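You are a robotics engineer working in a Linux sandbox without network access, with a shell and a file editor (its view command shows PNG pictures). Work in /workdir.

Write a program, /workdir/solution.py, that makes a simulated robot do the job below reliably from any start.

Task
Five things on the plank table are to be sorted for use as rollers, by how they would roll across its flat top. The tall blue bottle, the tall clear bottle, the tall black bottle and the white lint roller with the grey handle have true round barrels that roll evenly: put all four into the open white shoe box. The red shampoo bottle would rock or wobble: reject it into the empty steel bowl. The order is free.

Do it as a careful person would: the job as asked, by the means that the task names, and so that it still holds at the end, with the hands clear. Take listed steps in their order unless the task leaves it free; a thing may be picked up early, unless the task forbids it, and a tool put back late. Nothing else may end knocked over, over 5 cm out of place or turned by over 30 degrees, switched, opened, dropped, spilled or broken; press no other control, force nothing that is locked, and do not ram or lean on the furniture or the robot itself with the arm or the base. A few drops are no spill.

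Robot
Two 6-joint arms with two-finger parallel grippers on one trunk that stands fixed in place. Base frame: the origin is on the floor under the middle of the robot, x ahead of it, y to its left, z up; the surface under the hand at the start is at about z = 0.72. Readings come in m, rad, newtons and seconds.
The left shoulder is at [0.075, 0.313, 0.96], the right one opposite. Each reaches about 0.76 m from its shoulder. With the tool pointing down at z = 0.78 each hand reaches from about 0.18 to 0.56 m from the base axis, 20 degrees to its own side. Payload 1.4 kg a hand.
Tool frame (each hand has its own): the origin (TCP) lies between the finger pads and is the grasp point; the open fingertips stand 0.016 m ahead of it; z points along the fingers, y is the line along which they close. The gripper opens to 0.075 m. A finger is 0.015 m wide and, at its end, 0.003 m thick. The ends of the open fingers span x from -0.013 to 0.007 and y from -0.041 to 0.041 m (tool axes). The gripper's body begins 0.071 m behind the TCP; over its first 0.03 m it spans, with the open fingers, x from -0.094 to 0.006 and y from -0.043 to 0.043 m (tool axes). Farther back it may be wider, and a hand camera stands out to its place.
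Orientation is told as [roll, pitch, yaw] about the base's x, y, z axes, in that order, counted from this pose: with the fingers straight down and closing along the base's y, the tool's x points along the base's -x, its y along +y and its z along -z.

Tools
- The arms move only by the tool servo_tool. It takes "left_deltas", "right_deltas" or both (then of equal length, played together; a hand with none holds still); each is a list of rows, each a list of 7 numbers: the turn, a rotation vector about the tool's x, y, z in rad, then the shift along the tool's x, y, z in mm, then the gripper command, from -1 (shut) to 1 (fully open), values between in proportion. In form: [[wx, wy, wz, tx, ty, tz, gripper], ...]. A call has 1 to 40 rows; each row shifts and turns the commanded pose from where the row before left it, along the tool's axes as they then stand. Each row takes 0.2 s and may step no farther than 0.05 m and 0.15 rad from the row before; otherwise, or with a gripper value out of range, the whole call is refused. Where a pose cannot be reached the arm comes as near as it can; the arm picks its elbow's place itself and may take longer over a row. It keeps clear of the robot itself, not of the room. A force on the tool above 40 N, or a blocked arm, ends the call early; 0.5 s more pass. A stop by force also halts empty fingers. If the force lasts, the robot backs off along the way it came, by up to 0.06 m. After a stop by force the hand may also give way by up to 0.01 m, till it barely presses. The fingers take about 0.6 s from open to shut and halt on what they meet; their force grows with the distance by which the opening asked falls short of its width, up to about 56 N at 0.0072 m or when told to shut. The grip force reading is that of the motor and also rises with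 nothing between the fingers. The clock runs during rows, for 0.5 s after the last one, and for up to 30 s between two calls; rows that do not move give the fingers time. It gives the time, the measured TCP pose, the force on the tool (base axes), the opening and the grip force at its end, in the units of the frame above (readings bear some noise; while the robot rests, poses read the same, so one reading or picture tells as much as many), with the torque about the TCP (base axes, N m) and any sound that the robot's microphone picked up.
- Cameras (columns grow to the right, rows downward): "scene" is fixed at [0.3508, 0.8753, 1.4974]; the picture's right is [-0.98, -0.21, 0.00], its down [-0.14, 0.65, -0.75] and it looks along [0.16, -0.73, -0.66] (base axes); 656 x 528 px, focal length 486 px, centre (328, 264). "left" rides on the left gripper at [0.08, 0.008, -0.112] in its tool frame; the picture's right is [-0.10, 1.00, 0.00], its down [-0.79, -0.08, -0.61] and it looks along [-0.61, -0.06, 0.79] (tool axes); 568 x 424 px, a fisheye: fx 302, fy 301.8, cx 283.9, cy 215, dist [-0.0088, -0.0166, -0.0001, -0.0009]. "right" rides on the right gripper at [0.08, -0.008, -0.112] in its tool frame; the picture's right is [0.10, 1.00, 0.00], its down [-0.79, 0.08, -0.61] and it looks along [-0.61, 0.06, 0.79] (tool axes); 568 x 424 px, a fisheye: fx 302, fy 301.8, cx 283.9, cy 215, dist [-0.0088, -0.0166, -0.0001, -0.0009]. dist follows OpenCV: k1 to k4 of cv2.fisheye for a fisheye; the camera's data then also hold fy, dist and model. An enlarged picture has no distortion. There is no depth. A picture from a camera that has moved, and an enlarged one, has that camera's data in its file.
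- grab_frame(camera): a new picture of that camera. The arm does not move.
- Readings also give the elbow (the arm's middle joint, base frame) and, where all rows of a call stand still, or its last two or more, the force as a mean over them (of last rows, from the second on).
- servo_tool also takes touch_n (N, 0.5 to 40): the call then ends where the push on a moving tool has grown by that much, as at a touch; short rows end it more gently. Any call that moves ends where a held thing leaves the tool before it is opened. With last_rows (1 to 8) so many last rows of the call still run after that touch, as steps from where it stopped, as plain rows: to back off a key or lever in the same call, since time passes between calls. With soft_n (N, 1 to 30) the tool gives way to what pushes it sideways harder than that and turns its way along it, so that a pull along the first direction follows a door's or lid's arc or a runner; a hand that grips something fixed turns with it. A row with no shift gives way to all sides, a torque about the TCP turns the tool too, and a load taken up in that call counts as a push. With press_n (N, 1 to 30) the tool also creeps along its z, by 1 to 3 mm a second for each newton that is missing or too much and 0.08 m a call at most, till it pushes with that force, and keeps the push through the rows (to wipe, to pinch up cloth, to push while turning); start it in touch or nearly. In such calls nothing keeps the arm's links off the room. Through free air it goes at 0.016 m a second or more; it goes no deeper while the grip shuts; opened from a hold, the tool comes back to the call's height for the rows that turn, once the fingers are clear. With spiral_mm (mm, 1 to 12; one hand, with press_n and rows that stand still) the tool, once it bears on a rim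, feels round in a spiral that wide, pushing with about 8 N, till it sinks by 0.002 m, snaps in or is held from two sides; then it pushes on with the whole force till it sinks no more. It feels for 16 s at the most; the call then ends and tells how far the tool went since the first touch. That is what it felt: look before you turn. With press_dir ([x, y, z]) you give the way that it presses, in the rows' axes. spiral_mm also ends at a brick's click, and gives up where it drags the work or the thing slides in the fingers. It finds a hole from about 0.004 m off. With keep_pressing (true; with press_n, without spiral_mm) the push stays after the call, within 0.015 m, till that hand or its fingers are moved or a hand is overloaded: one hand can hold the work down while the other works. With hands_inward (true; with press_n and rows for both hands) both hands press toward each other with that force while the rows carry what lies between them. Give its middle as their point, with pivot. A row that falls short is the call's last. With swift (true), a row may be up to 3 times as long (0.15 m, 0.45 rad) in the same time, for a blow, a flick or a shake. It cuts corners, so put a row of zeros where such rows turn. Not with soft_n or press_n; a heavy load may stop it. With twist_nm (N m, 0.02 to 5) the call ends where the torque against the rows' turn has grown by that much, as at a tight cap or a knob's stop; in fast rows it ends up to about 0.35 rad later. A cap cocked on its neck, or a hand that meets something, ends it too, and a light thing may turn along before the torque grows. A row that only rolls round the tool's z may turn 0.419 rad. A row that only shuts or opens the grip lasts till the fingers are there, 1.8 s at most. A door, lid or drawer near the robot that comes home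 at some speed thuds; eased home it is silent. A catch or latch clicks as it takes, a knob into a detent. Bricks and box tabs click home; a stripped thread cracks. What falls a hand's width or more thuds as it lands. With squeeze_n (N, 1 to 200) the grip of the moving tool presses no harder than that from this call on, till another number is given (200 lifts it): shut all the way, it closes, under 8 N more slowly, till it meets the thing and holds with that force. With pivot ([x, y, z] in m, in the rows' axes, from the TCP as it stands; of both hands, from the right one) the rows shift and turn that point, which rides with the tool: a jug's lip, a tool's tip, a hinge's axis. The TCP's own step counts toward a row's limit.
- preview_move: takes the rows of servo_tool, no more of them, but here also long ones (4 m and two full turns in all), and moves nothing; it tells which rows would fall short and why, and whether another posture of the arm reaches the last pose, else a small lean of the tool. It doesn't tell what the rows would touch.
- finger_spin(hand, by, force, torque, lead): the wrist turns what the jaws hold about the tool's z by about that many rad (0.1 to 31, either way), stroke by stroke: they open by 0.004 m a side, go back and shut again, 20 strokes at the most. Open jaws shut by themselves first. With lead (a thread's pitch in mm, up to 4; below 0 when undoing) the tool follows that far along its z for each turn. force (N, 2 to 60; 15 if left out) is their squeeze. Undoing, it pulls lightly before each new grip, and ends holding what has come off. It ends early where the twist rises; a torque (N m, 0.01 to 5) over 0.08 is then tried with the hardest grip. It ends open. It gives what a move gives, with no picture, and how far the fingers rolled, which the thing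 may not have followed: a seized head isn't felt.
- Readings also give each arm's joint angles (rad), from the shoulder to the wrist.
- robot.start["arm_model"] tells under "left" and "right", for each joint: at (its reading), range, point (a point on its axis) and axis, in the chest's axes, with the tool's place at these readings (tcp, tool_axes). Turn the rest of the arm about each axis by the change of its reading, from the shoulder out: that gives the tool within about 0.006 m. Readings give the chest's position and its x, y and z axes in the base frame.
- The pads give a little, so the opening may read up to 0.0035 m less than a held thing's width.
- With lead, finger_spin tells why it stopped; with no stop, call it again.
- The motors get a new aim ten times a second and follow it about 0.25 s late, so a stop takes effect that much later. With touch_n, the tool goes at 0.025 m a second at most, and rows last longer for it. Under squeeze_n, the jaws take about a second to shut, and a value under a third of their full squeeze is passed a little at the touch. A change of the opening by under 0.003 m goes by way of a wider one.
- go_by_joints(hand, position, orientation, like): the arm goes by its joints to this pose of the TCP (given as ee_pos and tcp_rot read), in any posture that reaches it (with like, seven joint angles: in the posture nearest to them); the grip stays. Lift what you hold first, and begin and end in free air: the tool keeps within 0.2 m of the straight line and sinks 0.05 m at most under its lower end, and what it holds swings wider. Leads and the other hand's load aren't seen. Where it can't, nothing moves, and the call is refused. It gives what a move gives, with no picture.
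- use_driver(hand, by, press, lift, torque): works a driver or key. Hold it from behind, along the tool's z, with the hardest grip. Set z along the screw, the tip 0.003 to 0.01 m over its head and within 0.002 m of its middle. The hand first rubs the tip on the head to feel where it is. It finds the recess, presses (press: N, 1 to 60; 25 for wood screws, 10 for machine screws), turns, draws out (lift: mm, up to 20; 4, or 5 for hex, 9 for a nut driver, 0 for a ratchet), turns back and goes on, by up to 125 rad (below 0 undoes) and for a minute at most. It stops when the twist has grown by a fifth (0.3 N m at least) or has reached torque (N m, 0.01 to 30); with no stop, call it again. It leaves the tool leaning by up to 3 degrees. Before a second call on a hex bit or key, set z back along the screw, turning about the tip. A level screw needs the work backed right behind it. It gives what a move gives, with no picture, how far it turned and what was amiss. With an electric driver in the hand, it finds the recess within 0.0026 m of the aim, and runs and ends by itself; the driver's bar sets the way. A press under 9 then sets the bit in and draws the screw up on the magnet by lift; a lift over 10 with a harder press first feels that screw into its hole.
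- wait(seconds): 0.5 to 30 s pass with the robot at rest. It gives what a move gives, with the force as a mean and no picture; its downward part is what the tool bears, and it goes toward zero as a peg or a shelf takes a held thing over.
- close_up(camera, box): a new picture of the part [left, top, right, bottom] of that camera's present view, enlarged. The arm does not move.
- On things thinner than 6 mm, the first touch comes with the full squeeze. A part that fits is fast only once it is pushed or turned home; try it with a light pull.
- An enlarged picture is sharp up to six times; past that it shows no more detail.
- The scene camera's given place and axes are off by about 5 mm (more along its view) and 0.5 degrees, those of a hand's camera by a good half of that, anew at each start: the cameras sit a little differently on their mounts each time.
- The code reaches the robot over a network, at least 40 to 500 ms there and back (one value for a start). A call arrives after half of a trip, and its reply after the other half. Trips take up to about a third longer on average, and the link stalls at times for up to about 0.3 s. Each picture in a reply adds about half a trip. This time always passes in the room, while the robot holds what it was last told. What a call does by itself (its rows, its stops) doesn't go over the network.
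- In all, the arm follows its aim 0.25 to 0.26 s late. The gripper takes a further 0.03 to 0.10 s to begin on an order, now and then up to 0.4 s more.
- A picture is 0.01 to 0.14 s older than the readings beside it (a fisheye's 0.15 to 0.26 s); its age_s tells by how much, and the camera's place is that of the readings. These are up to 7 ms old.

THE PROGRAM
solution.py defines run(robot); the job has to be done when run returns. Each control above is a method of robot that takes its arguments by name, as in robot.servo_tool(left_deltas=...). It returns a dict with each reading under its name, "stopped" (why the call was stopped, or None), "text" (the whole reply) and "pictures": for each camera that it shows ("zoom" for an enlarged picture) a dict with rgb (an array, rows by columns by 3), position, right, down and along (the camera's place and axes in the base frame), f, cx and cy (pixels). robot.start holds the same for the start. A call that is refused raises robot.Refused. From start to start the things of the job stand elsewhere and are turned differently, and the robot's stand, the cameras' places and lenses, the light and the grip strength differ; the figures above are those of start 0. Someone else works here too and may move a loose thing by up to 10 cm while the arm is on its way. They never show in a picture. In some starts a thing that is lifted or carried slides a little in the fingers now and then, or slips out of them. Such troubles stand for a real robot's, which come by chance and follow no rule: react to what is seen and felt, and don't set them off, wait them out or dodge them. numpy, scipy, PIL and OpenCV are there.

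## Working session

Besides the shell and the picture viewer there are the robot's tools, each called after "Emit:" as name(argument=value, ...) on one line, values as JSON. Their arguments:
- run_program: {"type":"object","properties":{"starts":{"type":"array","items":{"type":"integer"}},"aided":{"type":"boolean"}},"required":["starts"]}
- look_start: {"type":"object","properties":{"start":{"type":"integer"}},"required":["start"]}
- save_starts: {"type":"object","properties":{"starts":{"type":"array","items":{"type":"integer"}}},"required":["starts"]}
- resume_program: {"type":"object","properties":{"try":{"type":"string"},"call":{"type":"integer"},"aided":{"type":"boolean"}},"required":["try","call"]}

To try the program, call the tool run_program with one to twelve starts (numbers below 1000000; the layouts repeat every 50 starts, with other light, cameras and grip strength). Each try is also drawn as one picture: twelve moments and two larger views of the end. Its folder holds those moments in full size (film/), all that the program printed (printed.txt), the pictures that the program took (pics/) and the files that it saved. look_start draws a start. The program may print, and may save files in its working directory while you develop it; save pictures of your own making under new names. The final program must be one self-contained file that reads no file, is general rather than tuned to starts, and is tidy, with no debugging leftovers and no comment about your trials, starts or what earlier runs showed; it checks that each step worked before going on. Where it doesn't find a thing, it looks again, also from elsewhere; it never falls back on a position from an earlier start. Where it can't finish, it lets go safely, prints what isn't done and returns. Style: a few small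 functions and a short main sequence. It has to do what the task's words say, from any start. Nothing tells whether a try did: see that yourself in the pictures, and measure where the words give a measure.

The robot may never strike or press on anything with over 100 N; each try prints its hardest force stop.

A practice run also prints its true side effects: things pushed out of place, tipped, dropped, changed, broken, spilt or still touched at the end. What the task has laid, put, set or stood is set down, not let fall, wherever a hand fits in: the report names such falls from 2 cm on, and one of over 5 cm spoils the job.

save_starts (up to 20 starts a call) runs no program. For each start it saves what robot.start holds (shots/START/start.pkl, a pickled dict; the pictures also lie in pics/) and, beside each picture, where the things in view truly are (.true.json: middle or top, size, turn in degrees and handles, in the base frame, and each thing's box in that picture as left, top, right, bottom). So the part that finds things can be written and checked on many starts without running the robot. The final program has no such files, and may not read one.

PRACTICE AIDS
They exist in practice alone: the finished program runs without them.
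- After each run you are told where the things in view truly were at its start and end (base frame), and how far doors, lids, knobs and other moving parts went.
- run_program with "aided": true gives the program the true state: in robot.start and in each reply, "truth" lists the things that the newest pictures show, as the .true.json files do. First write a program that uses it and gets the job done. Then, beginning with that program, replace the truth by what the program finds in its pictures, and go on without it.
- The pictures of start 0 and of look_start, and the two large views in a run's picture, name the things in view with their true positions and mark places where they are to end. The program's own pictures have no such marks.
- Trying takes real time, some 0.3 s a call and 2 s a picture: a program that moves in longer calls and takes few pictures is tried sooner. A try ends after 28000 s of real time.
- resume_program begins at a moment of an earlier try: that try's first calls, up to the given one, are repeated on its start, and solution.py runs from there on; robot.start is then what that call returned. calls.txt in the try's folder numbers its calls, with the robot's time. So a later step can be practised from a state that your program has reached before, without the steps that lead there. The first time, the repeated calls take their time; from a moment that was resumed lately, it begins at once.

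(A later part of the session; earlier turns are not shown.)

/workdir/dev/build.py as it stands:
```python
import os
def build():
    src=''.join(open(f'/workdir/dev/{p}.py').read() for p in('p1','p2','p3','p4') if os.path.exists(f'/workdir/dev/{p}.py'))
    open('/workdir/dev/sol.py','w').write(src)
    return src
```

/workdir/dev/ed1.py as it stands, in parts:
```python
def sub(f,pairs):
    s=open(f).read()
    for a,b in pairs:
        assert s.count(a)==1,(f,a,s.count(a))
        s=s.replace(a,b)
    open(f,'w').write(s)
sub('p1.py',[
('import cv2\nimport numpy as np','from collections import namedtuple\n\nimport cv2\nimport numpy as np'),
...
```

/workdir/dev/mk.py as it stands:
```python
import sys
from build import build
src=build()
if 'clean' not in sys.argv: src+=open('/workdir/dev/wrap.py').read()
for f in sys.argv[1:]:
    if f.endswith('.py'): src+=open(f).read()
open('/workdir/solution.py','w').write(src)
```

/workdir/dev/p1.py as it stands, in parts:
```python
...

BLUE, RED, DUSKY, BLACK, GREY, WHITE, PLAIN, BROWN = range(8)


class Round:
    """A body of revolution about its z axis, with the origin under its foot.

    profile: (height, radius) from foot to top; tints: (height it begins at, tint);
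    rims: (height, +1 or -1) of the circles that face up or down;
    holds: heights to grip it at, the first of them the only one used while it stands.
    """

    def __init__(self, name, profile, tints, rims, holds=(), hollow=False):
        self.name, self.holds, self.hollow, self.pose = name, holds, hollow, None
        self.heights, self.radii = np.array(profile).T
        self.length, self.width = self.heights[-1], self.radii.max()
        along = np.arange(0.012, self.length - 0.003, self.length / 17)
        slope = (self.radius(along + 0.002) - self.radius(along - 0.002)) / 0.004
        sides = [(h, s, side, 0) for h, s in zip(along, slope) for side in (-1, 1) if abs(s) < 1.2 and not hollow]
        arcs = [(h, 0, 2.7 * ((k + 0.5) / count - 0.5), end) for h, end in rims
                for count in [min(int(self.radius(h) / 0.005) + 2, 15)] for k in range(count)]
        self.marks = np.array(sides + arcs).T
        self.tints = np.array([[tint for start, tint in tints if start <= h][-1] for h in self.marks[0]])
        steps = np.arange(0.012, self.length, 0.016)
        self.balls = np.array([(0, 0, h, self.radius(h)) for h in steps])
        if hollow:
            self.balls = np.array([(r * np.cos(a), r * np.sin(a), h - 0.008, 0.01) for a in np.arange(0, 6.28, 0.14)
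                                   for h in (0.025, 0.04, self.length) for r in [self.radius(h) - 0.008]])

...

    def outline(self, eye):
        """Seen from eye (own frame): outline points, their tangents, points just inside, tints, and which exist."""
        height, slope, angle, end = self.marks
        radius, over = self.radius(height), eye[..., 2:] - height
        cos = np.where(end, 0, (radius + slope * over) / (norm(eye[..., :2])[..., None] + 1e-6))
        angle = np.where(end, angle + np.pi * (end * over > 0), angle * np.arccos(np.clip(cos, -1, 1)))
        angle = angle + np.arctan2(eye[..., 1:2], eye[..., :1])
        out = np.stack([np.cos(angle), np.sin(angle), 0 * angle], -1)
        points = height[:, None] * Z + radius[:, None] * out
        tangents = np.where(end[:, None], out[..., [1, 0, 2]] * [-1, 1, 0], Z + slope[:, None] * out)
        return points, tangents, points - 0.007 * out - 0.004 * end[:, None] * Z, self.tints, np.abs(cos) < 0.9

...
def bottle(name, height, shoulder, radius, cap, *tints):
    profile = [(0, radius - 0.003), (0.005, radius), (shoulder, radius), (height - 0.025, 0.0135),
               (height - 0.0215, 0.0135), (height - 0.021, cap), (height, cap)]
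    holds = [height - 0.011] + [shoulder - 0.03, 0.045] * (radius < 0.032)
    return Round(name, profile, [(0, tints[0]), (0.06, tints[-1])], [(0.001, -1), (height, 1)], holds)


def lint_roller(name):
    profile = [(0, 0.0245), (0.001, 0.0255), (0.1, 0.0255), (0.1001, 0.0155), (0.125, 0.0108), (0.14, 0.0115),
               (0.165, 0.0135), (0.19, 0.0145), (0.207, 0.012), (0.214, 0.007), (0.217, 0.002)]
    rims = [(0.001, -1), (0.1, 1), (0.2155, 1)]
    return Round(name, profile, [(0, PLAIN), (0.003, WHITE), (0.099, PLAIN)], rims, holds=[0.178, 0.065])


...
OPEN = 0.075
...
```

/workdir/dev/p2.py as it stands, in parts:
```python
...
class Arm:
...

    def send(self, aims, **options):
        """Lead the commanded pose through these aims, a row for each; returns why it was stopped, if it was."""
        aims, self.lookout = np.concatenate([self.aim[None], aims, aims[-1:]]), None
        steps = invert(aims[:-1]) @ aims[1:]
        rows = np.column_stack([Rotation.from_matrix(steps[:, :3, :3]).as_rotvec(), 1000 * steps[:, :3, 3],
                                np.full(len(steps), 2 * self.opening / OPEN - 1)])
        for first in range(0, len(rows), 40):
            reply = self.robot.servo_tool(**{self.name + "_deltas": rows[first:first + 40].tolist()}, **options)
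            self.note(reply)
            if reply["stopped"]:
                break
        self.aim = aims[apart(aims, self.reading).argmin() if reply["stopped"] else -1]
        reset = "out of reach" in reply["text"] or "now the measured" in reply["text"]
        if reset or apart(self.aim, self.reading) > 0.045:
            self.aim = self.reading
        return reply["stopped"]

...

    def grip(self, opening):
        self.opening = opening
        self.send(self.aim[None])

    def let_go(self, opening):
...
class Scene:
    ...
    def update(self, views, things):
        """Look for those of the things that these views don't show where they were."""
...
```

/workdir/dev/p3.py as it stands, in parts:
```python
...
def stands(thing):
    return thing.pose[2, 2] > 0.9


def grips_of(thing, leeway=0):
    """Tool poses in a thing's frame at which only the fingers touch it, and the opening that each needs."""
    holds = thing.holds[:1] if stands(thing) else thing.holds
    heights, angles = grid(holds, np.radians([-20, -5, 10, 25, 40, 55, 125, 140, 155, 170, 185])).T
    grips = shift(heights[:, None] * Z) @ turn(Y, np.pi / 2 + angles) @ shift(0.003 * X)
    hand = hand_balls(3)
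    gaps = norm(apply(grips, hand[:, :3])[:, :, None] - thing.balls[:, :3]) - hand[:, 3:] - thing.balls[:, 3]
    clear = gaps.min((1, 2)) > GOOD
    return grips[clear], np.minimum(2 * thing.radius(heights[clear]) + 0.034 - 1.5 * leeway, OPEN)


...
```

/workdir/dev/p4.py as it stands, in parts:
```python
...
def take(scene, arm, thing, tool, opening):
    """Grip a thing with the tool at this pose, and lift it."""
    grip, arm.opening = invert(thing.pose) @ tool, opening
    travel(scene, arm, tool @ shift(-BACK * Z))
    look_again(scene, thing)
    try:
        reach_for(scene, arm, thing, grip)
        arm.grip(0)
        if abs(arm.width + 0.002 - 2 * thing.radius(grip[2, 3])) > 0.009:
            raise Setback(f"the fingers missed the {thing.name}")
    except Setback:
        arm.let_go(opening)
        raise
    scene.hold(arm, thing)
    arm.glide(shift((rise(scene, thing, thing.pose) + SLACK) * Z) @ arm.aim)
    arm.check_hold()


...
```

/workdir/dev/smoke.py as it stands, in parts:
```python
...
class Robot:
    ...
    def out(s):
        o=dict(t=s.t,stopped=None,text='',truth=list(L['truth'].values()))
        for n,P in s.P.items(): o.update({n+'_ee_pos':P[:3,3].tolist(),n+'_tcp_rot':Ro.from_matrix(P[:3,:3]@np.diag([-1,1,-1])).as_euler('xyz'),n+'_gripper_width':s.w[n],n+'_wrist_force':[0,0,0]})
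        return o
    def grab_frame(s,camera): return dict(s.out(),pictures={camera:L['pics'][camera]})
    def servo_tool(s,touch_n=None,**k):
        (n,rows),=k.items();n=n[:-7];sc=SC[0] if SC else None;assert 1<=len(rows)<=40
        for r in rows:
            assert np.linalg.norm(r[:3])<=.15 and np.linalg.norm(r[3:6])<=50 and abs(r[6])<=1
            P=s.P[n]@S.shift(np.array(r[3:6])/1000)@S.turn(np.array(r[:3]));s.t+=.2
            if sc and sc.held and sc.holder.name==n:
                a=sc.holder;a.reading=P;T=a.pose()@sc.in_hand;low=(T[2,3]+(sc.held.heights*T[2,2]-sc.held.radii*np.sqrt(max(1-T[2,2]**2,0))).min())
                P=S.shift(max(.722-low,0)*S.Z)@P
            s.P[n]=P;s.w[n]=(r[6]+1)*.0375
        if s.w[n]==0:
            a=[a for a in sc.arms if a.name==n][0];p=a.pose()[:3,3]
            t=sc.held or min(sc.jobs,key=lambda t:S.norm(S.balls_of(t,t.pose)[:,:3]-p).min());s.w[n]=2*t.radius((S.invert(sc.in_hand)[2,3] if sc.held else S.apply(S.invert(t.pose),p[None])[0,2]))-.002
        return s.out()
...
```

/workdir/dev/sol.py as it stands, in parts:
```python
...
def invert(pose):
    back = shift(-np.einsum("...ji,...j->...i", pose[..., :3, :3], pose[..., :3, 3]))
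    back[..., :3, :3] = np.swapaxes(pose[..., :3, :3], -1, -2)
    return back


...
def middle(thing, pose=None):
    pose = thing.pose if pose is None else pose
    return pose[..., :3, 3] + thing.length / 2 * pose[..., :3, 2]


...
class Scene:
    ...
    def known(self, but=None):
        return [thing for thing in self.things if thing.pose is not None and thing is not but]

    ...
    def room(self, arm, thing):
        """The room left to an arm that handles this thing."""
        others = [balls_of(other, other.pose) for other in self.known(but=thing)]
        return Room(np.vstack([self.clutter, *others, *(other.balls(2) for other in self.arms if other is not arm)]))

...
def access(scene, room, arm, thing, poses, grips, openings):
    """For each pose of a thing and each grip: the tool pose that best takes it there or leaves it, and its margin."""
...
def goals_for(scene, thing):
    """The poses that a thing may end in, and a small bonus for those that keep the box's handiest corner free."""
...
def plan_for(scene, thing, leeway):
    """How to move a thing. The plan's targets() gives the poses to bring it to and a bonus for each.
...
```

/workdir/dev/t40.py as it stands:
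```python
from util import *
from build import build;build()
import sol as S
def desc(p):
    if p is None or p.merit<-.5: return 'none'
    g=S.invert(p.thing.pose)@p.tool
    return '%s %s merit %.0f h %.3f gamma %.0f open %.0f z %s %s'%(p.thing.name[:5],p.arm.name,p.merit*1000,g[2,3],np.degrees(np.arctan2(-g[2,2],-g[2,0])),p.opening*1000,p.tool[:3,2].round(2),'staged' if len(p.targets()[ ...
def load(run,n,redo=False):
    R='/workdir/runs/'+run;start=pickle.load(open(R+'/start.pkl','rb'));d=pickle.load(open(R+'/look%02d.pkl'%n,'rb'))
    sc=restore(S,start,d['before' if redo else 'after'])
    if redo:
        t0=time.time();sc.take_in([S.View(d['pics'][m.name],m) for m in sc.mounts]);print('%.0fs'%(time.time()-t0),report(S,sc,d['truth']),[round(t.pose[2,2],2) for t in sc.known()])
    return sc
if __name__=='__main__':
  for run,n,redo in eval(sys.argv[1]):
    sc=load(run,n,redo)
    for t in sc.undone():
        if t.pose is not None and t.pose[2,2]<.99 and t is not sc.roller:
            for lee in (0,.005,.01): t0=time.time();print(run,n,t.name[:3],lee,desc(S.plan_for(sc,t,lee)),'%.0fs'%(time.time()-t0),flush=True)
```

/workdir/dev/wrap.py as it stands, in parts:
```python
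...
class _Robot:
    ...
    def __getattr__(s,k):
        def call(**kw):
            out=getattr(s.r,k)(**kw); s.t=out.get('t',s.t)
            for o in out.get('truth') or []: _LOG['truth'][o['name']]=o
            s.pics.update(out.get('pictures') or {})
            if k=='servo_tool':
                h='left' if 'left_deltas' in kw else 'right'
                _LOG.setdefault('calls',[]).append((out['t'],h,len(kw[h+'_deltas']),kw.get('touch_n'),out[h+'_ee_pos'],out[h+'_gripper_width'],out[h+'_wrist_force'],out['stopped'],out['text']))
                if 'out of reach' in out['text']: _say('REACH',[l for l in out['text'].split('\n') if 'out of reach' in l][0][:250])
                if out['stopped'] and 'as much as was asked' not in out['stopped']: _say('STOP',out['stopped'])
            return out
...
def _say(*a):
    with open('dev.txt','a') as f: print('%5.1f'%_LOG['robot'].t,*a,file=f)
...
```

```bash
cd /workdir/dev; for r in 019_start108 020_start104 021_start116; do echo == $r; grep -v " L[0-9][0-9] \|TRAVEL" ../runs/$r/dev.txt | cut -c1-130; done; ls ../runs/021_start116 | grep -v look; cat ../runs/021_start116/printed.txt
```

```text
== 019_start108
252.3 MOVE blue bottle left merit 19 h 0.227 gamma 10 
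296.4 GRASP off [-1.9  0.2  1.1] rot 12
331.9 RELEASE blue bottle at [733. 176. 725.] tilt 1.2 w 0.0304
340.5 MOVE black bottle left merit 4 h 0.112 gamma 10 staged
358.3 GRASP off [-1.1 -1.1  0.2] rot 10
387.2 RELEASE black bottle at [532.  22. 717.] tilt 1.6 w 0.0514
397.2 MOVE black bottle left merit 15 h 0.207 gamma 25 
413.9 GRASP off [-2.9  0.1  1.1] rot 4
450.5 RELEASE black bottle at [672. 240. 723.] tilt 0.8 w 0.0304
458.1 MOVE lint roller left merit 18 h 0.181 gamma -175 staged
475.5 GRASP off [-0.5  1.6  0.3] rot 10
505.0 RELEASE lint roller at [637. 356. 742.] tilt 89.5 w 0.0296
513.6 MOVE lint roller left merit 20 h 0.175 gamma 25 
534.0 GRASP off [-1.4  0.   0.1] rot 4
576.9 RELEASE lint roller at [668. 154. 724.] tilt 1.3 w 0.0293
585.2 END real 412s cpu 117s
== 020_start104
 69.5 MOVE red shampoo bottle right merit 19 h 0.143 gamma 155 
103.4 REACH right hand out of reach, approached as far as the arm can: row 3 (row 3: the arm would meet the robot's body; short by
106.4 GRASP off [-1.7 -0.7  1.3] rot 7
140.2 RELEASE red shampoo bottle at [ 502. -370.  724.] tilt 1.2 w 0.028
154.3 MOVE clear bottle right merit 22 h 0.187 gamma 25 
183.6 GRASP off [-0.3  2.3 -2.9] rot 12
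219.7 RELEASE clear bottle at [609. -27. 723.] tilt 2.0 w 0.0304
227.7 MOVE black bottle left merit 21 h 0.207 gamma 25 
255.7 GRASP off [ 0.8  1.2 -0.1] rot 5
293.3 RELEASE black bottle at [637.  53. 724.] tilt 1.4 w 0.0301
302.0 MOVE blue bottle left merit 21 h 0.227 gamma 25 
317.9 GRASP off [-0.4 -0.2  0.1] rot 3
354.4 RELEASE blue bottle at [638. 139. 723.] tilt 1.2 w 0.0304
361.8 MOVE lint roller left merit 17 h 0.181 gamma -175 staged
378.2 GRASP off [-2.1  1.6 -0.8] rot 6
405.2 RELEASE lint roller at [523. 254. 745.] tilt 90.5 w 0.029
412.8 MOVE lint roller left merit 16 h 0.176 gamma 40 
432.3 GRASP off [1.5 1.4 1. ] rot 13
472.1 RELEASE lint roller at [569.  74. 724.] tilt 0.9 w 0.0297
479.9 END real 463s cpu 128s
== 021_start116
166.1 MOVE red shampoo bottle right merit 11 h 0.137 gamma 25 
213.0 GRASP off [ 0.3  2.2 -0.5] rot 9
219.6 SETBACK the right hand has lost its load
232.5 MOVE clear bottle right merit -6 h 0.187 gamma 25 
281.2 GRASP off [-0.9  2.4 -0.8] rot 9
327.0 RELEASE clear bottle at [637. -28. 722.] tilt 1.3 w 0.0302
335.7 MOVE lint roller left merit -5 h 0.176 gamma 40 
387.8 GRASP off [-0.  -0.9  0.1] rot 1
397.1 SETBACK the left hand has lost its load
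412.2 MOVE lint roller left merit -10 h 0.175 gamma 10 
463.9 GRASP off [ 1.3 -1.  -0.2] rot 3
518.1 RELEASE lint roller at [603. 140. 722.] tilt 1.2 w 0.0295
526.8 MOVE black bottle left merit -32 h 0.118 gamma 170 staged
565.0 GRASP off [-0.4  0.8 -0.7] rot 3
598.5 RELEASE black bottle at [ 469. -116.  747.] tilt 90.3 w 0.0507
607.6 MOVE black bottle right merit -8 h 0.207 gamma 10 
635.8 GRASP off [-2.   2.8  1.6] rot 10
680.9 RELEASE black bottle at [612.  39. 722.] tilt 2.4 w 0.0302
689.8 MOVE red shampoo bottle right merit 22 h 0.143 gamma 155 
710.1 GRASP off [ 2.4  0.7 -0.4] rot 5
748.4 RELEASE red shampoo bottle at [ 505. -453.  724.] tilt 1.1 w 0.0281
779.5 MOVE blue bottle left merit -0 h 0.042 gamma -20 staged
794.7 GRASP off [-1.3 -0.4 -0. ] rot 8
824.4 RELEASE blue bottle at [447. 305. 747.] tilt 89.6 w 0.0505
832.0 MOVE blue bottle left merit 19 h 0.227 gamma 10 
851.4 GRASP off [-3.4  1.2 -1.3] rot 3
892.8 RELEASE blue bottle at [667.  96. 725.] tilt 0.9 w 0.0307
901.7 END real 946s cpu 392s
calls.pkl
calls.txt
dev.txt
film
film.png
pics
printed.txt
solution.py
start.pkl
the right hand has lost its load
the left hand has lost its load
All five things are sorted.
```

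```bash
cd /workdir/dev; python3 - <<'EOF'
import pickle,re
for r in ('019_start108','021_start116'):
    for c in pickle.load(open(f'/workdir/runs/{r}/calls.pkl','rb')):
        if c[2]==2 and .045<c[5]<.058: print(r,c[0],c[5],re.findall(c[1]+r'_grasp_force: (\S+)',c[8]))
EOF
cat > ed5.py <<'EOF'
exec(open('ed1.py').read().split("sub('p1.py'")[0])
sub('p1.py',[
('''BLUE, RED, DUSKY, BLACK, GREY, WHITE, PLAIN, BROWN = range(8)
''','''BLUE, RED, DUSKY, BLACK, GREY, WHITE, PLAIN, BROWN = range(8)
FIRM, GENTLE = 200, 14  # limits to the squeeze in N: none, and one that a thin-walled bottle bears
'''),
('''    holds: heights to grip it at, the first of them the only one used while it stands.''',
 '''    holds: {height to grip it at: squeeze}, the first of them the only one used while it stands.'''),
('''    def outline(self, eye):
        """Seen from eye''','''    def squeeze(self, height):
        return self.holds[min(self.holds, key=lambda hold: abs(hold - height))]

    def outline(self, eye):
        """Seen from eye'''),
('''    holds = [height - 0.011] + [shoulder - 0.03, 0.045] * (radius < 0.032)
''','''    holds = {height - 0.011: FIRM}
    if 2 * radius < OPEN - 0.012:
        holds.update({shoulder - 0.03: GENTLE, 0.045: GENTLE})
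'''),
('holds=[0.178, 0.065]','{0.178: FIRM, 0.065: FIRM}'),
('holds=(), hollow','holds=None, hollow'),
])
sub('p2.py',[('''    def grip(self, opening):
        self.opening = opening
        self.send(self.aim[None])
''','''    def grip(self, opening, squeeze=FIRM):
        self.opening = opening
        self.send(self.aim[None], squeeze_n=squeeze)
''')])
sub('p3.py',[('holds = thing.holds[:1] if stands(thing) else thing.holds','holds = list(thing.holds)[:1 if stands(thing) else None]')])
sub('p4.py',[('arm.grip(0)','arm.grip(0, thing.squeeze(grip[2, 3]))')])
sub('smoke.py',[('touch_n=None,**k','touch_n=None,squeeze_n=None,**k')])
EOF
python3 ed5.py; python3 mk.py; export OMP_NUM_THREADS=1; python3 smoke.py | tail -4; awk '$2>526.5 && $2<528.5' ../runs/021_start116/calls.txt
```

```text
019_start108 362.0 0.0522 ['53.8']
021_start116 570.0 0.0508 ['43.5']
021_start116 799.6 0.0505 ['44.7']
162.0 MOVE lint roller left merit 16 h 0.175 gamma 10 
197.2 RELEASE lint roller at [617. 207. 722.] tilt 0.0 w 0.025803646112930963
203.4 END real 73s cpu 73s
All five things are sorted.
172 526.8 s servo_tool
173 527.0 s grab_frame
174 527.6 s grab_frame
175 528.2 s grab_frame
```

```bash
cd /workdir/dev; cat > ed6.py <<'EOF'
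exec(open('ed1.py').read().split("sub('p1.py'")[0])
sub('p2.py',[('squeeze=FIRM):','**options):'),('squeeze_n=squeeze)','**options)')])
sub('p4.py',[('arm.grip(0, thing.squeeze(grip[2, 3]))','arm.grip(0, squeeze_n=thing.squeeze(grip[2, 3]))')])
sub('wrap.py',[("                if 'out of reach' in","                if 'squeeze_n' in kw: _say('GRIP',kw['squeeze_n'],out[h+'_gripper_width'],out[h+'_grasp_force'])\n                if 'out of reach' in")])
EOF
python3 ed6.py; python3 mk.py; export OMP_NUM_THREADS=1; sed -i "s/n+'_wrist_force':\[0,0,0\]/n+'_wrist_force':[0,0,0],n+'_grasp_force':0/" smoke.py; python3 smoke.py | tail -4
```

```text
173.8 GRIP 200 0.025803646112930963 0
197.2 RELEASE lint roller at [617. 207. 722.] tilt 0.0 w 0.025803646112930963
203.4 END real 109s cpu 100s
All five things are sorted.
```

Emit:
resume_program(try="021_start116", call=173, aided=true)

```text
start 116: the program ran to its end; ended at 1098 s after 296 calls; force stops 0; side effects: none; picture: runs/022_start116/film.png
truly, at the start (base frame, m): lint roller middle [0.462, 0.344, 0.746], turned -61.0 degrees; shoe box middle [0.612, 0.055, 0.778], turned 90.0 degrees; empty black bottle middle [0.455, -0.159, 0.829], turned 4.0 degrees; empty clear bottle middle [0.413, 0.024, 0.819], turned 113.0 degrees; empty blue bottle middle [0.426, 0.178, 0.839], turned 128.0 degrees; red shampoo bottle middle [0.445, -0.247, 0.794], turned 164.0 degrees; bright steel rinse bowl middle [0.502, -0.438, 0.748], turned 73.0 degrees; lid middle [0.426, 0.178, 0.953], turned 128.0 degrees; lid middle [0.455, -0.159, 0.933], turned 4.0 degrees; lid middle [0.413, 0.024, 0.913], turned 113.0 degrees; lid middle [0.445, -0.247, 0.863], turned 164.0 degrees; soap pump middle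 [0.665, 0.475, 0.854], slid to -0.0 (shut 0.0, open 0.013)
truly, at the end (base frame, m): lint roller middle [0.608, 0.14, 0.832], turned 144.0 degrees; shoe box middle [0.613, 0.055, 0.778], turned 90.0 degrees; empty black bottle middle [0.603, 0.061, 0.833], turned -95.0 degrees; empty clear bottle middle [0.637, -0.027, 0.823], turned 96.0 degrees; empty blue bottle middle [0.576, -0.015, 0.843], turned 93.0 degrees; red shampoo bottle middle [0.507, -0.449, 0.798], turned 51.0 degrees; bright steel rinse bowl middle [0.502, -0.451, 0.748], turned 73.0 degrees; lid middle [0.507, -0.449, 0.867], turned 51.0 degrees; lid middle [0.603, 0.061, 0.937], turned -95.0 degrees; lid middle [0.576, -0.015, 0.957], turned 93.0 degrees
truly, parts that move: soap pump slides from 0 (shut) to 13 (open) mm: -0 at the start, -0 to -0 on the way, -0 at the end; clothes peg jaw turns from 0 (shut) to 15 (open) degrees: -0 at the start, -0 to -0 on the way, -0 at the end; stain remover spray trigger turns from 0 (shut) to 20 (open) degrees: -0 at the start, -0 to -0 on the way, -0 at the end; drying time dial turns from -60 (shut) to 60 (open) degrees: -60 at the start, -60 to -60 on the way, -60 at the end; clothes peg jaw turns from 0 (shut) to 15 (open) degrees: -0 at the start, -0 to -0 on the way, -0 at the end; clothes peg jaw turns from 0 (shut) to 15 (open) degrees: -0 at the start, -0 to -0 on the way, -0 at the end; clothes peg jaw turns from 0 (shut) to 15 (open) degrees: -0 at the start, -0 to -0 on the way, -0 at the end; clothes peg jaw turns from 0 (shut) to 15 (open) degrees: -0 at the start, -0 to -0 on the way, -0 at the end
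there is no room for the blue bottle
there is no room for the blue bottle
there is no room for the blue bottle
there is no room for the blue bottle
there is no room for the black bottle
there is no room for the black bottle
there is no room for the black bottle
there is no room for the black bottle
All five things are sorted.
```

```bash
cd /workdir/dev; grep -v " L[0-9][0-9] \|TRAVEL" ../runs/022_start116/dev.txt | cut -c1-130; grep " L[0-9][0-9] " ../runs/022_start116/dev.txt | cut -c1-200 | head -24
```

```text
530.0 MOVE red shampoo bottle right merit 9 h 0.138 gamma 40 
577.1 GRASP off [-0.9  0.1  0.7] rot 7
581.7 GRIP 200 0.0283 52.6
612.1 RELEASE red shampoo bottle at [ 509. -451.  725.] tilt 1.1 w 0.0283
644.3 MOVE blue bottle left merit -7 h 0.042 gamma -5 staged
671.1 GRASP off [ 0.1 -1.4 -0.3] rot 6
676.7 GRIP 14 0.0575 12.1
678.4 SETBACK there is no room for the blue bottle
678.4 SETBACK there is no room for the blue bottle
678.4 SETBACK there is no room for the blue bottle
678.4 SETBACK there is no room for the blue bottle
718.8 RELEASE blue bottle at [477. 301. 748.] tilt 89.5 w 0.0575
726.7 MOVE black bottle right merit 14 h 0.112 gamma 10 staged
749.9 GRASP off [ 0.5  1.7 -0.3] rot 10
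755.2 GRIP 14 0.0578 11.7
781.9 RELEASE black bottle at [ 481. -190.  749.] tilt 90.2 w 0.0575
790.8 MOVE black bottle right merit 19 h 0.207 gamma 25 
813.2 GRASP off [-1.1  0.8 -0.6] rot 9
818.0 GRIP 200 0.0302 53.3
819.8 SETBACK there is no room for the black bottle
819.8 SETBACK there is no room for the black bottle
819.8 SETBACK there is no room for the black bottle
819.8 SETBACK there is no room for the black bottle
866.2 RELEASE black bottle at [ 517. -205.  719.] tilt 2.8 w 0.0302
873.1 MOVE black bottle right merit 21 h 0.207 gamma 10 
893.8 GRASP off [-3.6 -1.1 -0. ] rot 10
898.5 GRIP 200 0.0302 53.0
935.6 RELEASE black bottle at [604.  60. 723.] tilt 1.1 w 0.0302
945.0 MOVE blue bottle left merit 15 h 0.048 gamma -175 staged
975.8 GRASP off [ 0.5 -1.8 -0.5] rot 10
981.2 GRIP 14 0.056 8.5
1013.2 RELEASE blue bottle at [487. 328. 749.] tilt 90.5 w 0.056
1022.3 MOVE blue bottle left merit 17 h 0.227 gamma 25 
1041.5 GRASP off [-1.   0.4 -0.8] rot 7
1046.0 GRIP 200 0.0302 52.9
1088.5 RELEASE blue bottle at [575. -11. 725.] tilt 1.0 w 0.0302
1096.9 END real 712s cpu 216s
530.0 L00 survey 44s blu 0,-2,0 1.5/93|red 1,1,0 2.6/87|ste 2,2,0 2.7/94|sho 1,0,0 1.4/82|bla 1,0,0 2.1/67|lin 2,0,0 2.0/69|cle 0,-1,0 1.9/68
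567.1 L01 take 2s blu 1,0,0 1.3/94|red 0,1,0 1.5/83|ste 2,2,0 1.4/91|sho 1,0,0 1.4/80|bla 1,1,0 1.4/62|lin 1,0,0 1.6/70|cle 0,0,0 1.5/74
577.1 L02 reach_ 2s blu 1,-1,0 1.2/94|red 0,1,0 1.6/83|ste 2,2,0 1.4/90|sho 0,0,0 1.2/82|bla 0,1,0 1.3/62|lin 1,0,0 1.3/74|cle 0,0,0 1.2/68
583.7 L03 put 2s blu 1,-1,0 1.1/96|red 0,1,0 1.5/85|ste 2,1,0 1.2/91|sho 1,0,0 1.5/82|bla 1,0,0 1.1/57|lin 1,0,0 1.7/69|cle 0,0,0 1.5/74
594.8 L04 put 2s blu 0,-1,0 1.0/93|red 2,-1,2 2.2/86|ste 2,1,0 1.9/81|sho 1,0,0 1.2/83|bla 1,0,0 1.2/70|lin 1,0,0 1.3/75|cle 0,0,0 1.3/67
601.0 L05 set_do 2s blu 0,-1,0 1.0/93|red 2,-1,2 2.2/84|ste 2,1,0 1.9/75|sho 1,-1,0 1.1/84|bla 1,0,0 1.2/68|lin 1,0,0 1.3/75|cle 0,0,0 1.2/65
619.6 L06 survey 2s blu 0,-1,0 1.7/92|red 2,0,0 2.5/76|ste 2,2,0 2.2/86|sho 1,0,0 1.5/83|bla 0,1,0 2.1/66|lin 1,0,0 2.0/70|cle 0,0,0 2.0/68
634.9 L07 survey 2s blu 1,-1,0 1.1/93|red 2,0,0 1.2/78|ste 2,2,0 1.4/80|sho 1,0,0 1.6/79|bla 1,1,0 1.1/72|lin 2,0,0 2.2/63|cle 0,0,0 2.3/78
654.6 L08 take 2s blu 0,-1,0 1.7/91|red 2,0,0 1.6/76|ste 1,1,0 1.4/85|sho 0,0,0 1.3/80|bla 0,1,0 1.8/65|lin 1,0,0 1.8/63|cle 0,0,0 1.2/71
664.2 L09 reach_ 2s blu 0,0,0 1.1/78|red 2,0,0 1.6/75|ste 1,1,0 1.4/84|sho 0,0,0 1.2/80|bla 0,1,0 1.2/66|lin 1,0,0 1.6/67|cle 0,0,0 1.3/70
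671.1 L10 reach_ 2s blu 0,0,0 1.2/80|red 2,0,0 1.6/76|ste 2,1,0 1.4/84|sho 0,0,0 1.2/81|bla 0,1,0 1.2/65|lin 1,0,0 1.6/68|cle 0,0,0 1.3/70
678.4 L11 put 2s blu 1,0,-2 1.3/70|red 2,0,0 1.6/75|ste 2,1,0 1.4/84|sho 0,0,0 1.4/78|bla 1,2,0 1.3/71|lin 1,0,0 1.9/63|cle 0,0,0 1.3/70
678.4 L12 put 2s blu 0,-1,-2 1.3/69|red 2,0,0 1.6/75|ste 2,1,0 1.4/84|sho 0,0,0 1.4/78|bla 1,2,0 1.3/72|lin 0,0,0 1.9/64|cle 0,0,0 1.3/71
678.4 L13 put 2s blu 0,-1,-2 1.3/69|red 2,0,0 1.6/75|ste 1,2,0 1.4/84|sho 0,0,0 1.4/78|bla 0,2,0 1.3/73|lin 0,1,0 1.9/64|cle 0,0,0 1.3/71
678.4 L14 put 3s blu 0,-1,-2 1.3/69|red 2,0,0 1.6/74|ste 1,1,0 1.4/84|sho 0,0,0 1.4/78|bla 0,2,0 1.3/72|lin 0,1,0 1.9/63|cle 0,0,0 1.4/69
678.4 L15 put 2s blu 0,-1,-2 1.4/69|red 2,0,0 1.6/75|ste 1,2,0 1.4/84|sho 0,0,0 1.4/78|bla 0,2,0 1.3/70|lin 0,1,0 1.9/62|cle 0,0,0 1.4/70
699.3 L16 put 2s blu 0,0,0 1.5/73|red 2,0,0 1.9/63|ste 1,1,0 1.9/65|sho 0,0,0 1.3/74|bla 0,2,0 1.2/80|lin 1,0,0 1.7/64|cle 0,0,0 1.2/71
706.4 L17 set_do 2s blu 0,-1,0 1.5/68|red 2,0,0 1.9/65|ste 1,2,0 1.9/64|sho 0,0,0 1.3/75|bla 1,2,0 1.5/70|lin 1,0,0 1.6/65|cle 0,0,0 1.2/72
726.7 L18 survey 2s blu 0,-1,0 2.2/95|red 2,0,0 2.4/79|ste 2,2,0 2.2/85|sho 0,0,0 1.4/80|bla 0,1,0 2.2/80|lin 1,0,0 2.0/72|cle 0,0,0 2.0/70
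739.5 L19 take 3s blu 0,-1,0 1.6/91|red 1,0,0 1.2/83|ste 1,2,0 1.3/77|sho 0,0,0 1.2/81|bla 0,2,0 1.5/82|lin 1,0,0 1.9/71|cle 0,0,0 1.6/72
749.9 L20 reach_ 2s blu 0,-1,0 1.4/96|red 2,0,0 0.9/81|ste 2,3,0 1.3/76|sho 0,0,0 1.1/80|bla 0,2,0 1.2/74|lin 1,0,0 1.5/71|cle 0,0,0 1.3/68
757.0 L21 put 2s blu 0,-1,0 1.4/96|red 2,0,0 1.4/82|ste 3,3,0 1.3/78|sho 1,0,0 1.2/84|bla 0,1,0 1.2/78|lin 1,0,0 1.9/69|cle 0,0,0 1.7/73
762.4 L22 put 2s blu 0,-1,0 1.4/96|red 2,0,0 1.0/81|ste 3,2,0 1.3/77|sho 1,0,0 1.4/81|bla 0,1,0 1.3/80|lin 1,0,0 1.8/67|cle 0,0,0 1.6/77
769.4 L23 set_do 2s blu 0,-1,0 1.4/95|red 2,0,0 0.9/82|ste 3,3,0 1.3/78|sho 1,0,0 1.3/81|bla 0,2,0 1.3/80|lin 1,0,0 1.8/65|cle 0,0,0 1.5/75
```

```bash
cd /workdir/dev; grep " L[0-9][0-9] " ../runs/022_start116/dev.txt | cut -c1-200 | sed -n 25,31p; cat > t42.py <<'EOF'
from t40 import *
sc=load('022_start116',24);t=sc.jobs[2];p=S.plan_for(sc,t,0);print(desc(p));g=S.invert(t.pose)@p.tool
goals,b=S.goals_for(sc,t)
def show(sc,arm,grip):
    tools,m=S.access(sc,sc.room(arm,t),arm,t,goals,grip[None],[p.opening]);print((m[:,0].reshape(11,4).T*1000).round().clip(-9).astype(int));print(grip.round(3))
show(sc,p.arm,g)
sc=load('022_start116',27);t=sc.jobs[2];goals,b=S.goals_for(sc,t);show(sc,sc.holder,S.invert(sc.in_hand))
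print([(o.name,S.middle(o).round(3)) for o in sc.known()]);print(sc.clutter.shape)
EOF
export OMP_NUM_THREADS=1; python3 t42.py
```

```text
790.8 L24 survey 2s blu 0,-1,0 2.1/95|red 2,0,0 2.4/79|ste 2,2,0 2.2/83|sho 0,0,0 1.4/81|bla 0,2,0 2.3/86|lin 1,0,0 2.0/72|cle 0,0,0 2.0/69
803.3 L25 take 2s blu 0,-1,0 1.7/96|red 2,0,0 0.7/78|ste 3,2,0 1.1/77|sho 0,0,0 1.1/81|bla 0,1,0 0.8/91|lin 1,0,0 1.4/72|cle 0,0,0 1.4/71
813.2 L26 reach_ 2s blu 0,-1,0 1.7/96|red 2,0,0 0.7/78|ste 3,2,0 0.8/75|sho 0,0,0 1.0/82|bla 0,1,0 0.8/90|lin 1,0,0 1.3/74|cle 0,0,0 1.3/69
819.8 L27 put 2s blu 0,-1,0 2.0/96|red 2,0,0 0.8/77|ste 3,2,0 1.3/80|sho 1,0,0 1.1/82|bla -1,1,-3 0.8/74|lin 0,0,0 1.5/72|cle 0,0,0 1.6/66
819.8 L28 put 2s blu 0,-1,0 2.0/96|red 2,0,0 0.8/77|ste 3,2,0 1.3/78|sho 1,0,0 1.1/82|bla 0,1,-2 0.8/76|lin 0,0,0 1.5/70|cle 0,0,0 1.6/66
819.8 L29 put 2s blu 0,-1,0 2.0/96|red 2,0,0 0.8/77|ste 3,2,0 1.3/78|sho 1,0,0 1.1/82|bla 0,1,-2 0.8/74|lin 0,0,0 1.5/69|cle 0,0,0 1.6/67
819.8 L30 put 2s blu 0,-1,0 2.0/96|red 2,0,0 0.8/77|ste 3,2,0 1.3/79|sho 0,0,0 1.1/82|bla 0,1,-2 0.8/72|lin 0,0,0 1.5/71|cle 0,0,0 1.6/68
black right merit 19 h 0.207 gamma 25 open 66 z [ 0.35 -0.31 -0.88] 
[[-9 -9 -9 -9 -9 -9 -9 -9 -9 -9 -9]
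 [-9 -9 -9 -9 -9 -9 -9 -9 -9 -9 -9]
 [-9 -9 -9  2 18 23 -2 -9 -9 -9 -9]
 [17 13 15 20 20 20 20 10 -9 -9 -9]]
[[-0.412  0.223  0.884 -0.001]
 [ 0.094  0.975 -0.202  0.   ]
 [-0.906 -0.    -0.423  0.207]
 [ 0.     0.     0.     1.   ]]
[[-9 -9 -9 -9 -9 -9 -9 -9 -9 -9 -9]
 [-9 -9 -9 -9 -9 -9 -9 -9 -9 -9 -9]
 [-9 -9 -9 -9 -9 -9 -9 -9 -9 -9 -9]
 [-9 -9 -9 -9 -9 -9 -9 -9 -9 -9 -9]]
[[-0.74   0.189  0.645  0.   ]
 [ 0.138  0.982 -0.129 -0.   ]
 [-0.658 -0.007 -0.753  0.21 ]
 [ 0.     0.     0.     1.   ]]
[('blue bottle', array([0.474, 0.181, 0.75 ])), ('red shampoo bottle', array([ 0.51 , -0.448,  0.798])), ('steel bowl', array([ 0.505, -0.448,  0.748])), ('shoe box', array([0.614, 0.055, 0.778])), ('black bottle', array([ 0.445, -0.086,  0.776])), ('lint roller', array([0.609, 0.141, 0.832])), ('clear bottle', array([ 0.637, -0.026,  0.824]))]
(748, 4)
```

```bash
cd /workdir/dev; mkdir -p old6; cp p1.py p2.py p3.py p4.py old6/; python3 mk.py clean; export OMP_NUM_THREADS=1; python3 smoke.py | tail -3; awk 'length>120' ../solution.py; grep -n "open(\|truth\|_LOG\|pickle" ../solution.py; python3 - <<'EOF'
import ast,re
s=open('/workdir/solution.py').read();t=ast.parse(s)
names=[n.name for n in ast.walk(t) if isinstance(n,(ast.FunctionDef,ast.ClassDef))]+[x.id for n in t.body if isinstance(n,ast.Assign) for x in ast.walk(n.targets[0]) if isinstance(x,ast.Name)]
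print('unused:',[n for n in set(names) if len(re.findall(r'\b'+n+r'\b',s))<2])
EOF
tail -75 ../solution.py
```

```text
All five things are sorted.
unused: ['run']


def put(scene, arm, thing, opening, targets):
    """Carry the held thing over the best of the target poses and set it down there."""
    def tool():
        return targets()[0][best] @ spin @ invert(scene.in_hand)

    scene.look()
    poses, bonus = targets()
    tools, margins = access(scene, scene.room(arm, thing), arm, thing, poses, invert(scene.in_hand)[None], [opening])
    best = merit(margins, bonus).argmax()
    if margins[best, 0] <= TIGHT:
        raise Setback(f"there is no room for the {thing.name}")
    spin, height = invert(poses[best]) @ tools[best, 0] @ scene.in_hand, rise(scene, thing, poses[best])
    hover = shift(height * Z) @ tool()
    travel(scene, arm, hover)
    look_again(scene, scene.vessel(thing))
    if apart(hover, shift(height * Z) @ tool()) > 0.03:
        raise Setback(f"the {thing.name} has shifted in the fingers")
    try:
        set_down(scene, arm, tool, height)
    except Setback:
        arm.glide(shift((hover[2, 3] - arm.pose()[2, 3] + SLACK) * Z) @ arm.aim)
        raise
    scene.release(targets()[0][best] @ spin)
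    arm.let_go(opening)


def abandon(scene, arm, thing, opening):
    """Lower what is still in the fingers till it touches and let go; then look for the thing afresh."""
    scene.held = thing.pose = None
    if not arm.is_empty():
        height = middle(thing, arm.pose() @ scene.in_hand)[2] - TABLE
        arm.glide(shift(-height * Z) @ arm.aim, touch_n=20)
        arm.let_go(opening)
    scene.look()


def move(scene, plan):
    """Take a thing to its vessel, or to a handier pose on the table; failing that, back onto the table."""
    _, thing, arm, tool, opening, wanted = plan
    spare = stages_for(scene, thing)
    back = spare, -0.1 * apart(spare, thing.pose) + 0.01 * spare[:, 2, 2]
    try:
        take(scene, arm, thing, tool, opening)
        for targets in [wanted] * 4 + [lambda: back] * 3:
            try:
                return put(scene, arm, thing, opening, targets)
            except Setback as setback:
                if not scene.held or arm.is_empty():
                    raise
                print(setback)
    except Setback:
        scene.failed_grips.append(tool)
        raise
    finally:
        if scene.held:
            abandon(scene, arm, thing, opening)


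def run(robot):
    scene, idle = Scene(robot), 0
    for rounds_left in range(ROUNDS, -1, -1):
        try:
            survey(scene, idle)
            if not scene.undone() or not rounds_left or idle == len(LOOKOUTS):
                break
            plan = choose(scene, scene.undone(), leeway=0.005 * idle)
            idle = 0 if plan else idle + 1
            if plan:
                move(scene, plan)
        except (Setback, robot.Refused) as setback:
            print(setback)
    left = [thing.name for thing in scene.undone()]
    print("Not done: " + ", ".join(left) if left else "All five things are sorted.")
```

Emit:
run_program(starts=[30,31,32,33,34,35,36,37,38,39])

```text
start 30: the program ran to its end; ended at 604 s after 278 calls; force stops 0; side effects: none; picture: runs/023_start30/film.png
truly, at the start (base frame, m): lint roller middle [0.551, 0.47, 0.746], turned -109.0 degrees; shoe box middle [0.662, 0.155, 0.778], turned 90.0 degrees; empty black bottle middle [0.501, 0.032, 0.829], turned 16.0 degrees; empty clear bottle middle [0.482, 0.134, 0.819], turned -132.0 degrees; empty blue bottle middle [0.435, 0.27, 0.839], turned 84.0 degrees; red shampoo bottle middle [0.464, -0.108, 0.794], turned -178.0 degrees; bright steel rinse bowl middle [0.52, -0.312, 0.748], turned 113.0 degrees; lid middle [0.464, -0.108, 0.863], turned -178.0 degrees; lid middle [0.501, 0.032, 0.933], turned 16.0 degrees; lid middle [0.435, 0.27, 0.953], turned 83.0 degrees; lid middle [0.482, 0.134, 0.913], turned -132.0 degrees
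truly, at the end (base frame, m): lint roller middle [0.62, 0.175, 0.832], turned 123.0 degrees; shoe box middle [0.662, 0.155, 0.778], turned 90.0 degrees; empty black bottle middle [0.68, 0.216, 0.833], turned 29.0 degrees; empty clear bottle middle [0.686, 0.129, 0.823], turned -133.0 degrees; empty blue bottle middle [0.626, 0.066, 0.843], turned 57.0 degrees; red shampoo bottle middle [0.524, -0.313, 0.798], turned 159.0 degrees; bright steel rinse bowl middle [0.52, -0.312, 0.748], turned 113.0 degrees; lid middle [0.524, -0.313, 0.867], turned 159.0 degrees; lid middle [0.626, 0.066, 0.957], turned 57.0 degrees; lid middle [0.68, 0.216, 0.937], turned 29.0 degrees
truly, parts that move: clothes peg jaw turns from 0 (shut) to 15 (open) degrees: -0 at the start, -0 to -0 on the way, -0 at the end; clothes peg jaw turns from 0 (shut) to 15 (open) degrees: -0 at the start, -0 to -0 on the way, -0 at the end; power strip switch turns from -9 (shut) to 9 (open) degrees: 9 at the start, 9 to 9 on the way, 9 at the end; glass case lid turns from 0 (shut) to 105 (open) degrees: -0 at the start, -0 to -0 on the way, -0 at the end; clothes peg jaw turns from 0 (shut) to 15 (open) degrees: -0 at the start, -0 to -0 on the way, -0 at the end; soap pump slides from 0 (shut) to 13 (open) mm: -0 at the start, -0 to -0 on the way, -0 at the end; stain remover spray trigger turns from 0 (shut) to 20 (open) degrees: -0 at the start, -0 to -0 on the way, -0 at the end; drying time dial turns from -60 (shut) to 60 (open) degrees: -60 at the start, -60 to -60 on the way, -60 at the end
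the clear bottle is not where it was
All five things are sorted.

start 31: the simulator could not run this start; take another

start 32: the simulator could not run this start; take another

start 33: the program ran to its end; ended at 511 s after 248 calls; force stops 0; side effects: none; picture: runs/023_start33/film.png
truly, at the start (base frame, m): lint roller middle [0.569, 0.302, 0.746], turned 22.0 degrees; shoe box middle [0.712, 0.055, 0.778], turned 90.0 degrees; empty black bottle middle [0.541, -0.077, 0.829], turned 145.0 degrees; empty clear bottle middle [0.553, 0.027, 0.819], turned -80.0 degrees; empty blue bottle middle [0.562, 0.15, 0.839], turned -109.0 degrees; red shampoo bottle middle [0.558, -0.19, 0.794], turned 85.0 degrees; bright steel rinse bowl middle [0.574, -0.383, 0.748], turned 163.0 degrees; lid middle [0.541, -0.077, 0.933], turned 145.0 degrees; lid middle [0.553, 0.027, 0.913], turned -80.0 degrees; lid middle [0.558, -0.19, 0.863], turned 85.0 degrees; lid middle [0.562, 0.15, 0.953], turned -109.0 degrees
truly, at the end (base frame, m): lint roller middle [0.669, 0.103, 0.832], turned -132.0 degrees; shoe box middle [0.712, 0.055, 0.778], turned 90.0 degrees; empty black bottle middle [0.67, -0.052, 0.833], turned 158.0 degrees; empty clear bottle middle [0.704, 0.032, 0.823], turned -54.0 degrees; empty blue bottle middle [0.734, 0.139, 0.843], turned -108.0 degrees; red shampoo bottle middle [0.576, -0.382, 0.798], turned 59.0 degrees; bright steel rinse bowl middle [0.574, -0.383, 0.748], turned 163.0 degrees; lid middle [0.576, -0.382, 0.867], turned 59.0 degrees
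truly, parts that move: clothes peg jaw turns from 0 (shut) to 15 (open) degrees: -0 at the start, -0 to -0 on the way, -0 at the end; clothes peg jaw turns from 0 (shut) to 15 (open) degrees: -0 at the start, -0 to -0 on the way, -0 at the end; clothes peg jaw turns from 0 (shut) to 15 (open) degrees: -0 at the start, -0 to -0 on the way, -0 at the end; glass case lid turns from 0 (shut) to 105 (open) degrees: -0 at the start, -0 to -0 on the way, -0 at the end; clothes peg jaw turns from 0 (shut) to 15 (open) degrees: -0 at the start, -0 to -0 on the way, -0 at the end; soap pump slides from 0 (shut) to 13 (open) mm: -0 at the start, -0 to -0 on the way, -0 at the end; drying time dial turns from -60 (shut) to 60 (open) degrees: -60 at the start, -60 to -60 on the way, -60 at the end; stain remover spray trigger turns from 0 (shut) to 20 (open) degrees: -0 at the start, -0 to -0 on the way, -0 at the end
stopped in row 5 (left hand): the held thing left the tool; the commanded pose is now the measured one
All five things are sorted.

start 34: the simulator could not run this start; take another

start 35: the simulator could not run this start; take another

start 36: the simulator could not run this start; take another

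start 37: the simulator could not run this start; take another

start 38: the simulator could not run this start; take another

start 39: the simulator could not run this start; take another
```

```bash
cd /workdir; ls -d runs/023*; ls runs/023_start31 2>/dev/null; df -h /workdir /tmp | cat; du -sh runs dev shots; free -g | head -2; ps aux --sort=-%mem | head -4 | cut -c1-150
```

```text
runs/023_start30
runs/023_start31
runs/023_start32
runs/023_start33
runs/023_start34
runs/023_start35
runs/023_start36
runs/023_start37
runs/023_start38
runs/023_start39
pics
printed.txt
solution.py
Filesystem      Size  Used Avail Use% Mounted on
/dev/vda        252G   14G   68G  18% /
/dev/vda        252G   14G   68G  18% /
12G	runs
9.5M	dev
109M	shots
               total        used        free      shared  buff/cache   available
Mem:               3           0           3           0           0           3
USER       PID %CPU %MEM    VSZ   RSS TTY      STAT START   TIME COMMAND
root         1  0.4  0.3  66332 13772 ?        S<Ll Dec22   2:51 /process_api --firecracker-init --addr 0.0.0.0:2024 --max-ws-buffer-size 32768 --bloc
agent    24003  0.0  0.1   7112  4228 ?        R    10:29   0:00 ps aux --sort=-%mem
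```

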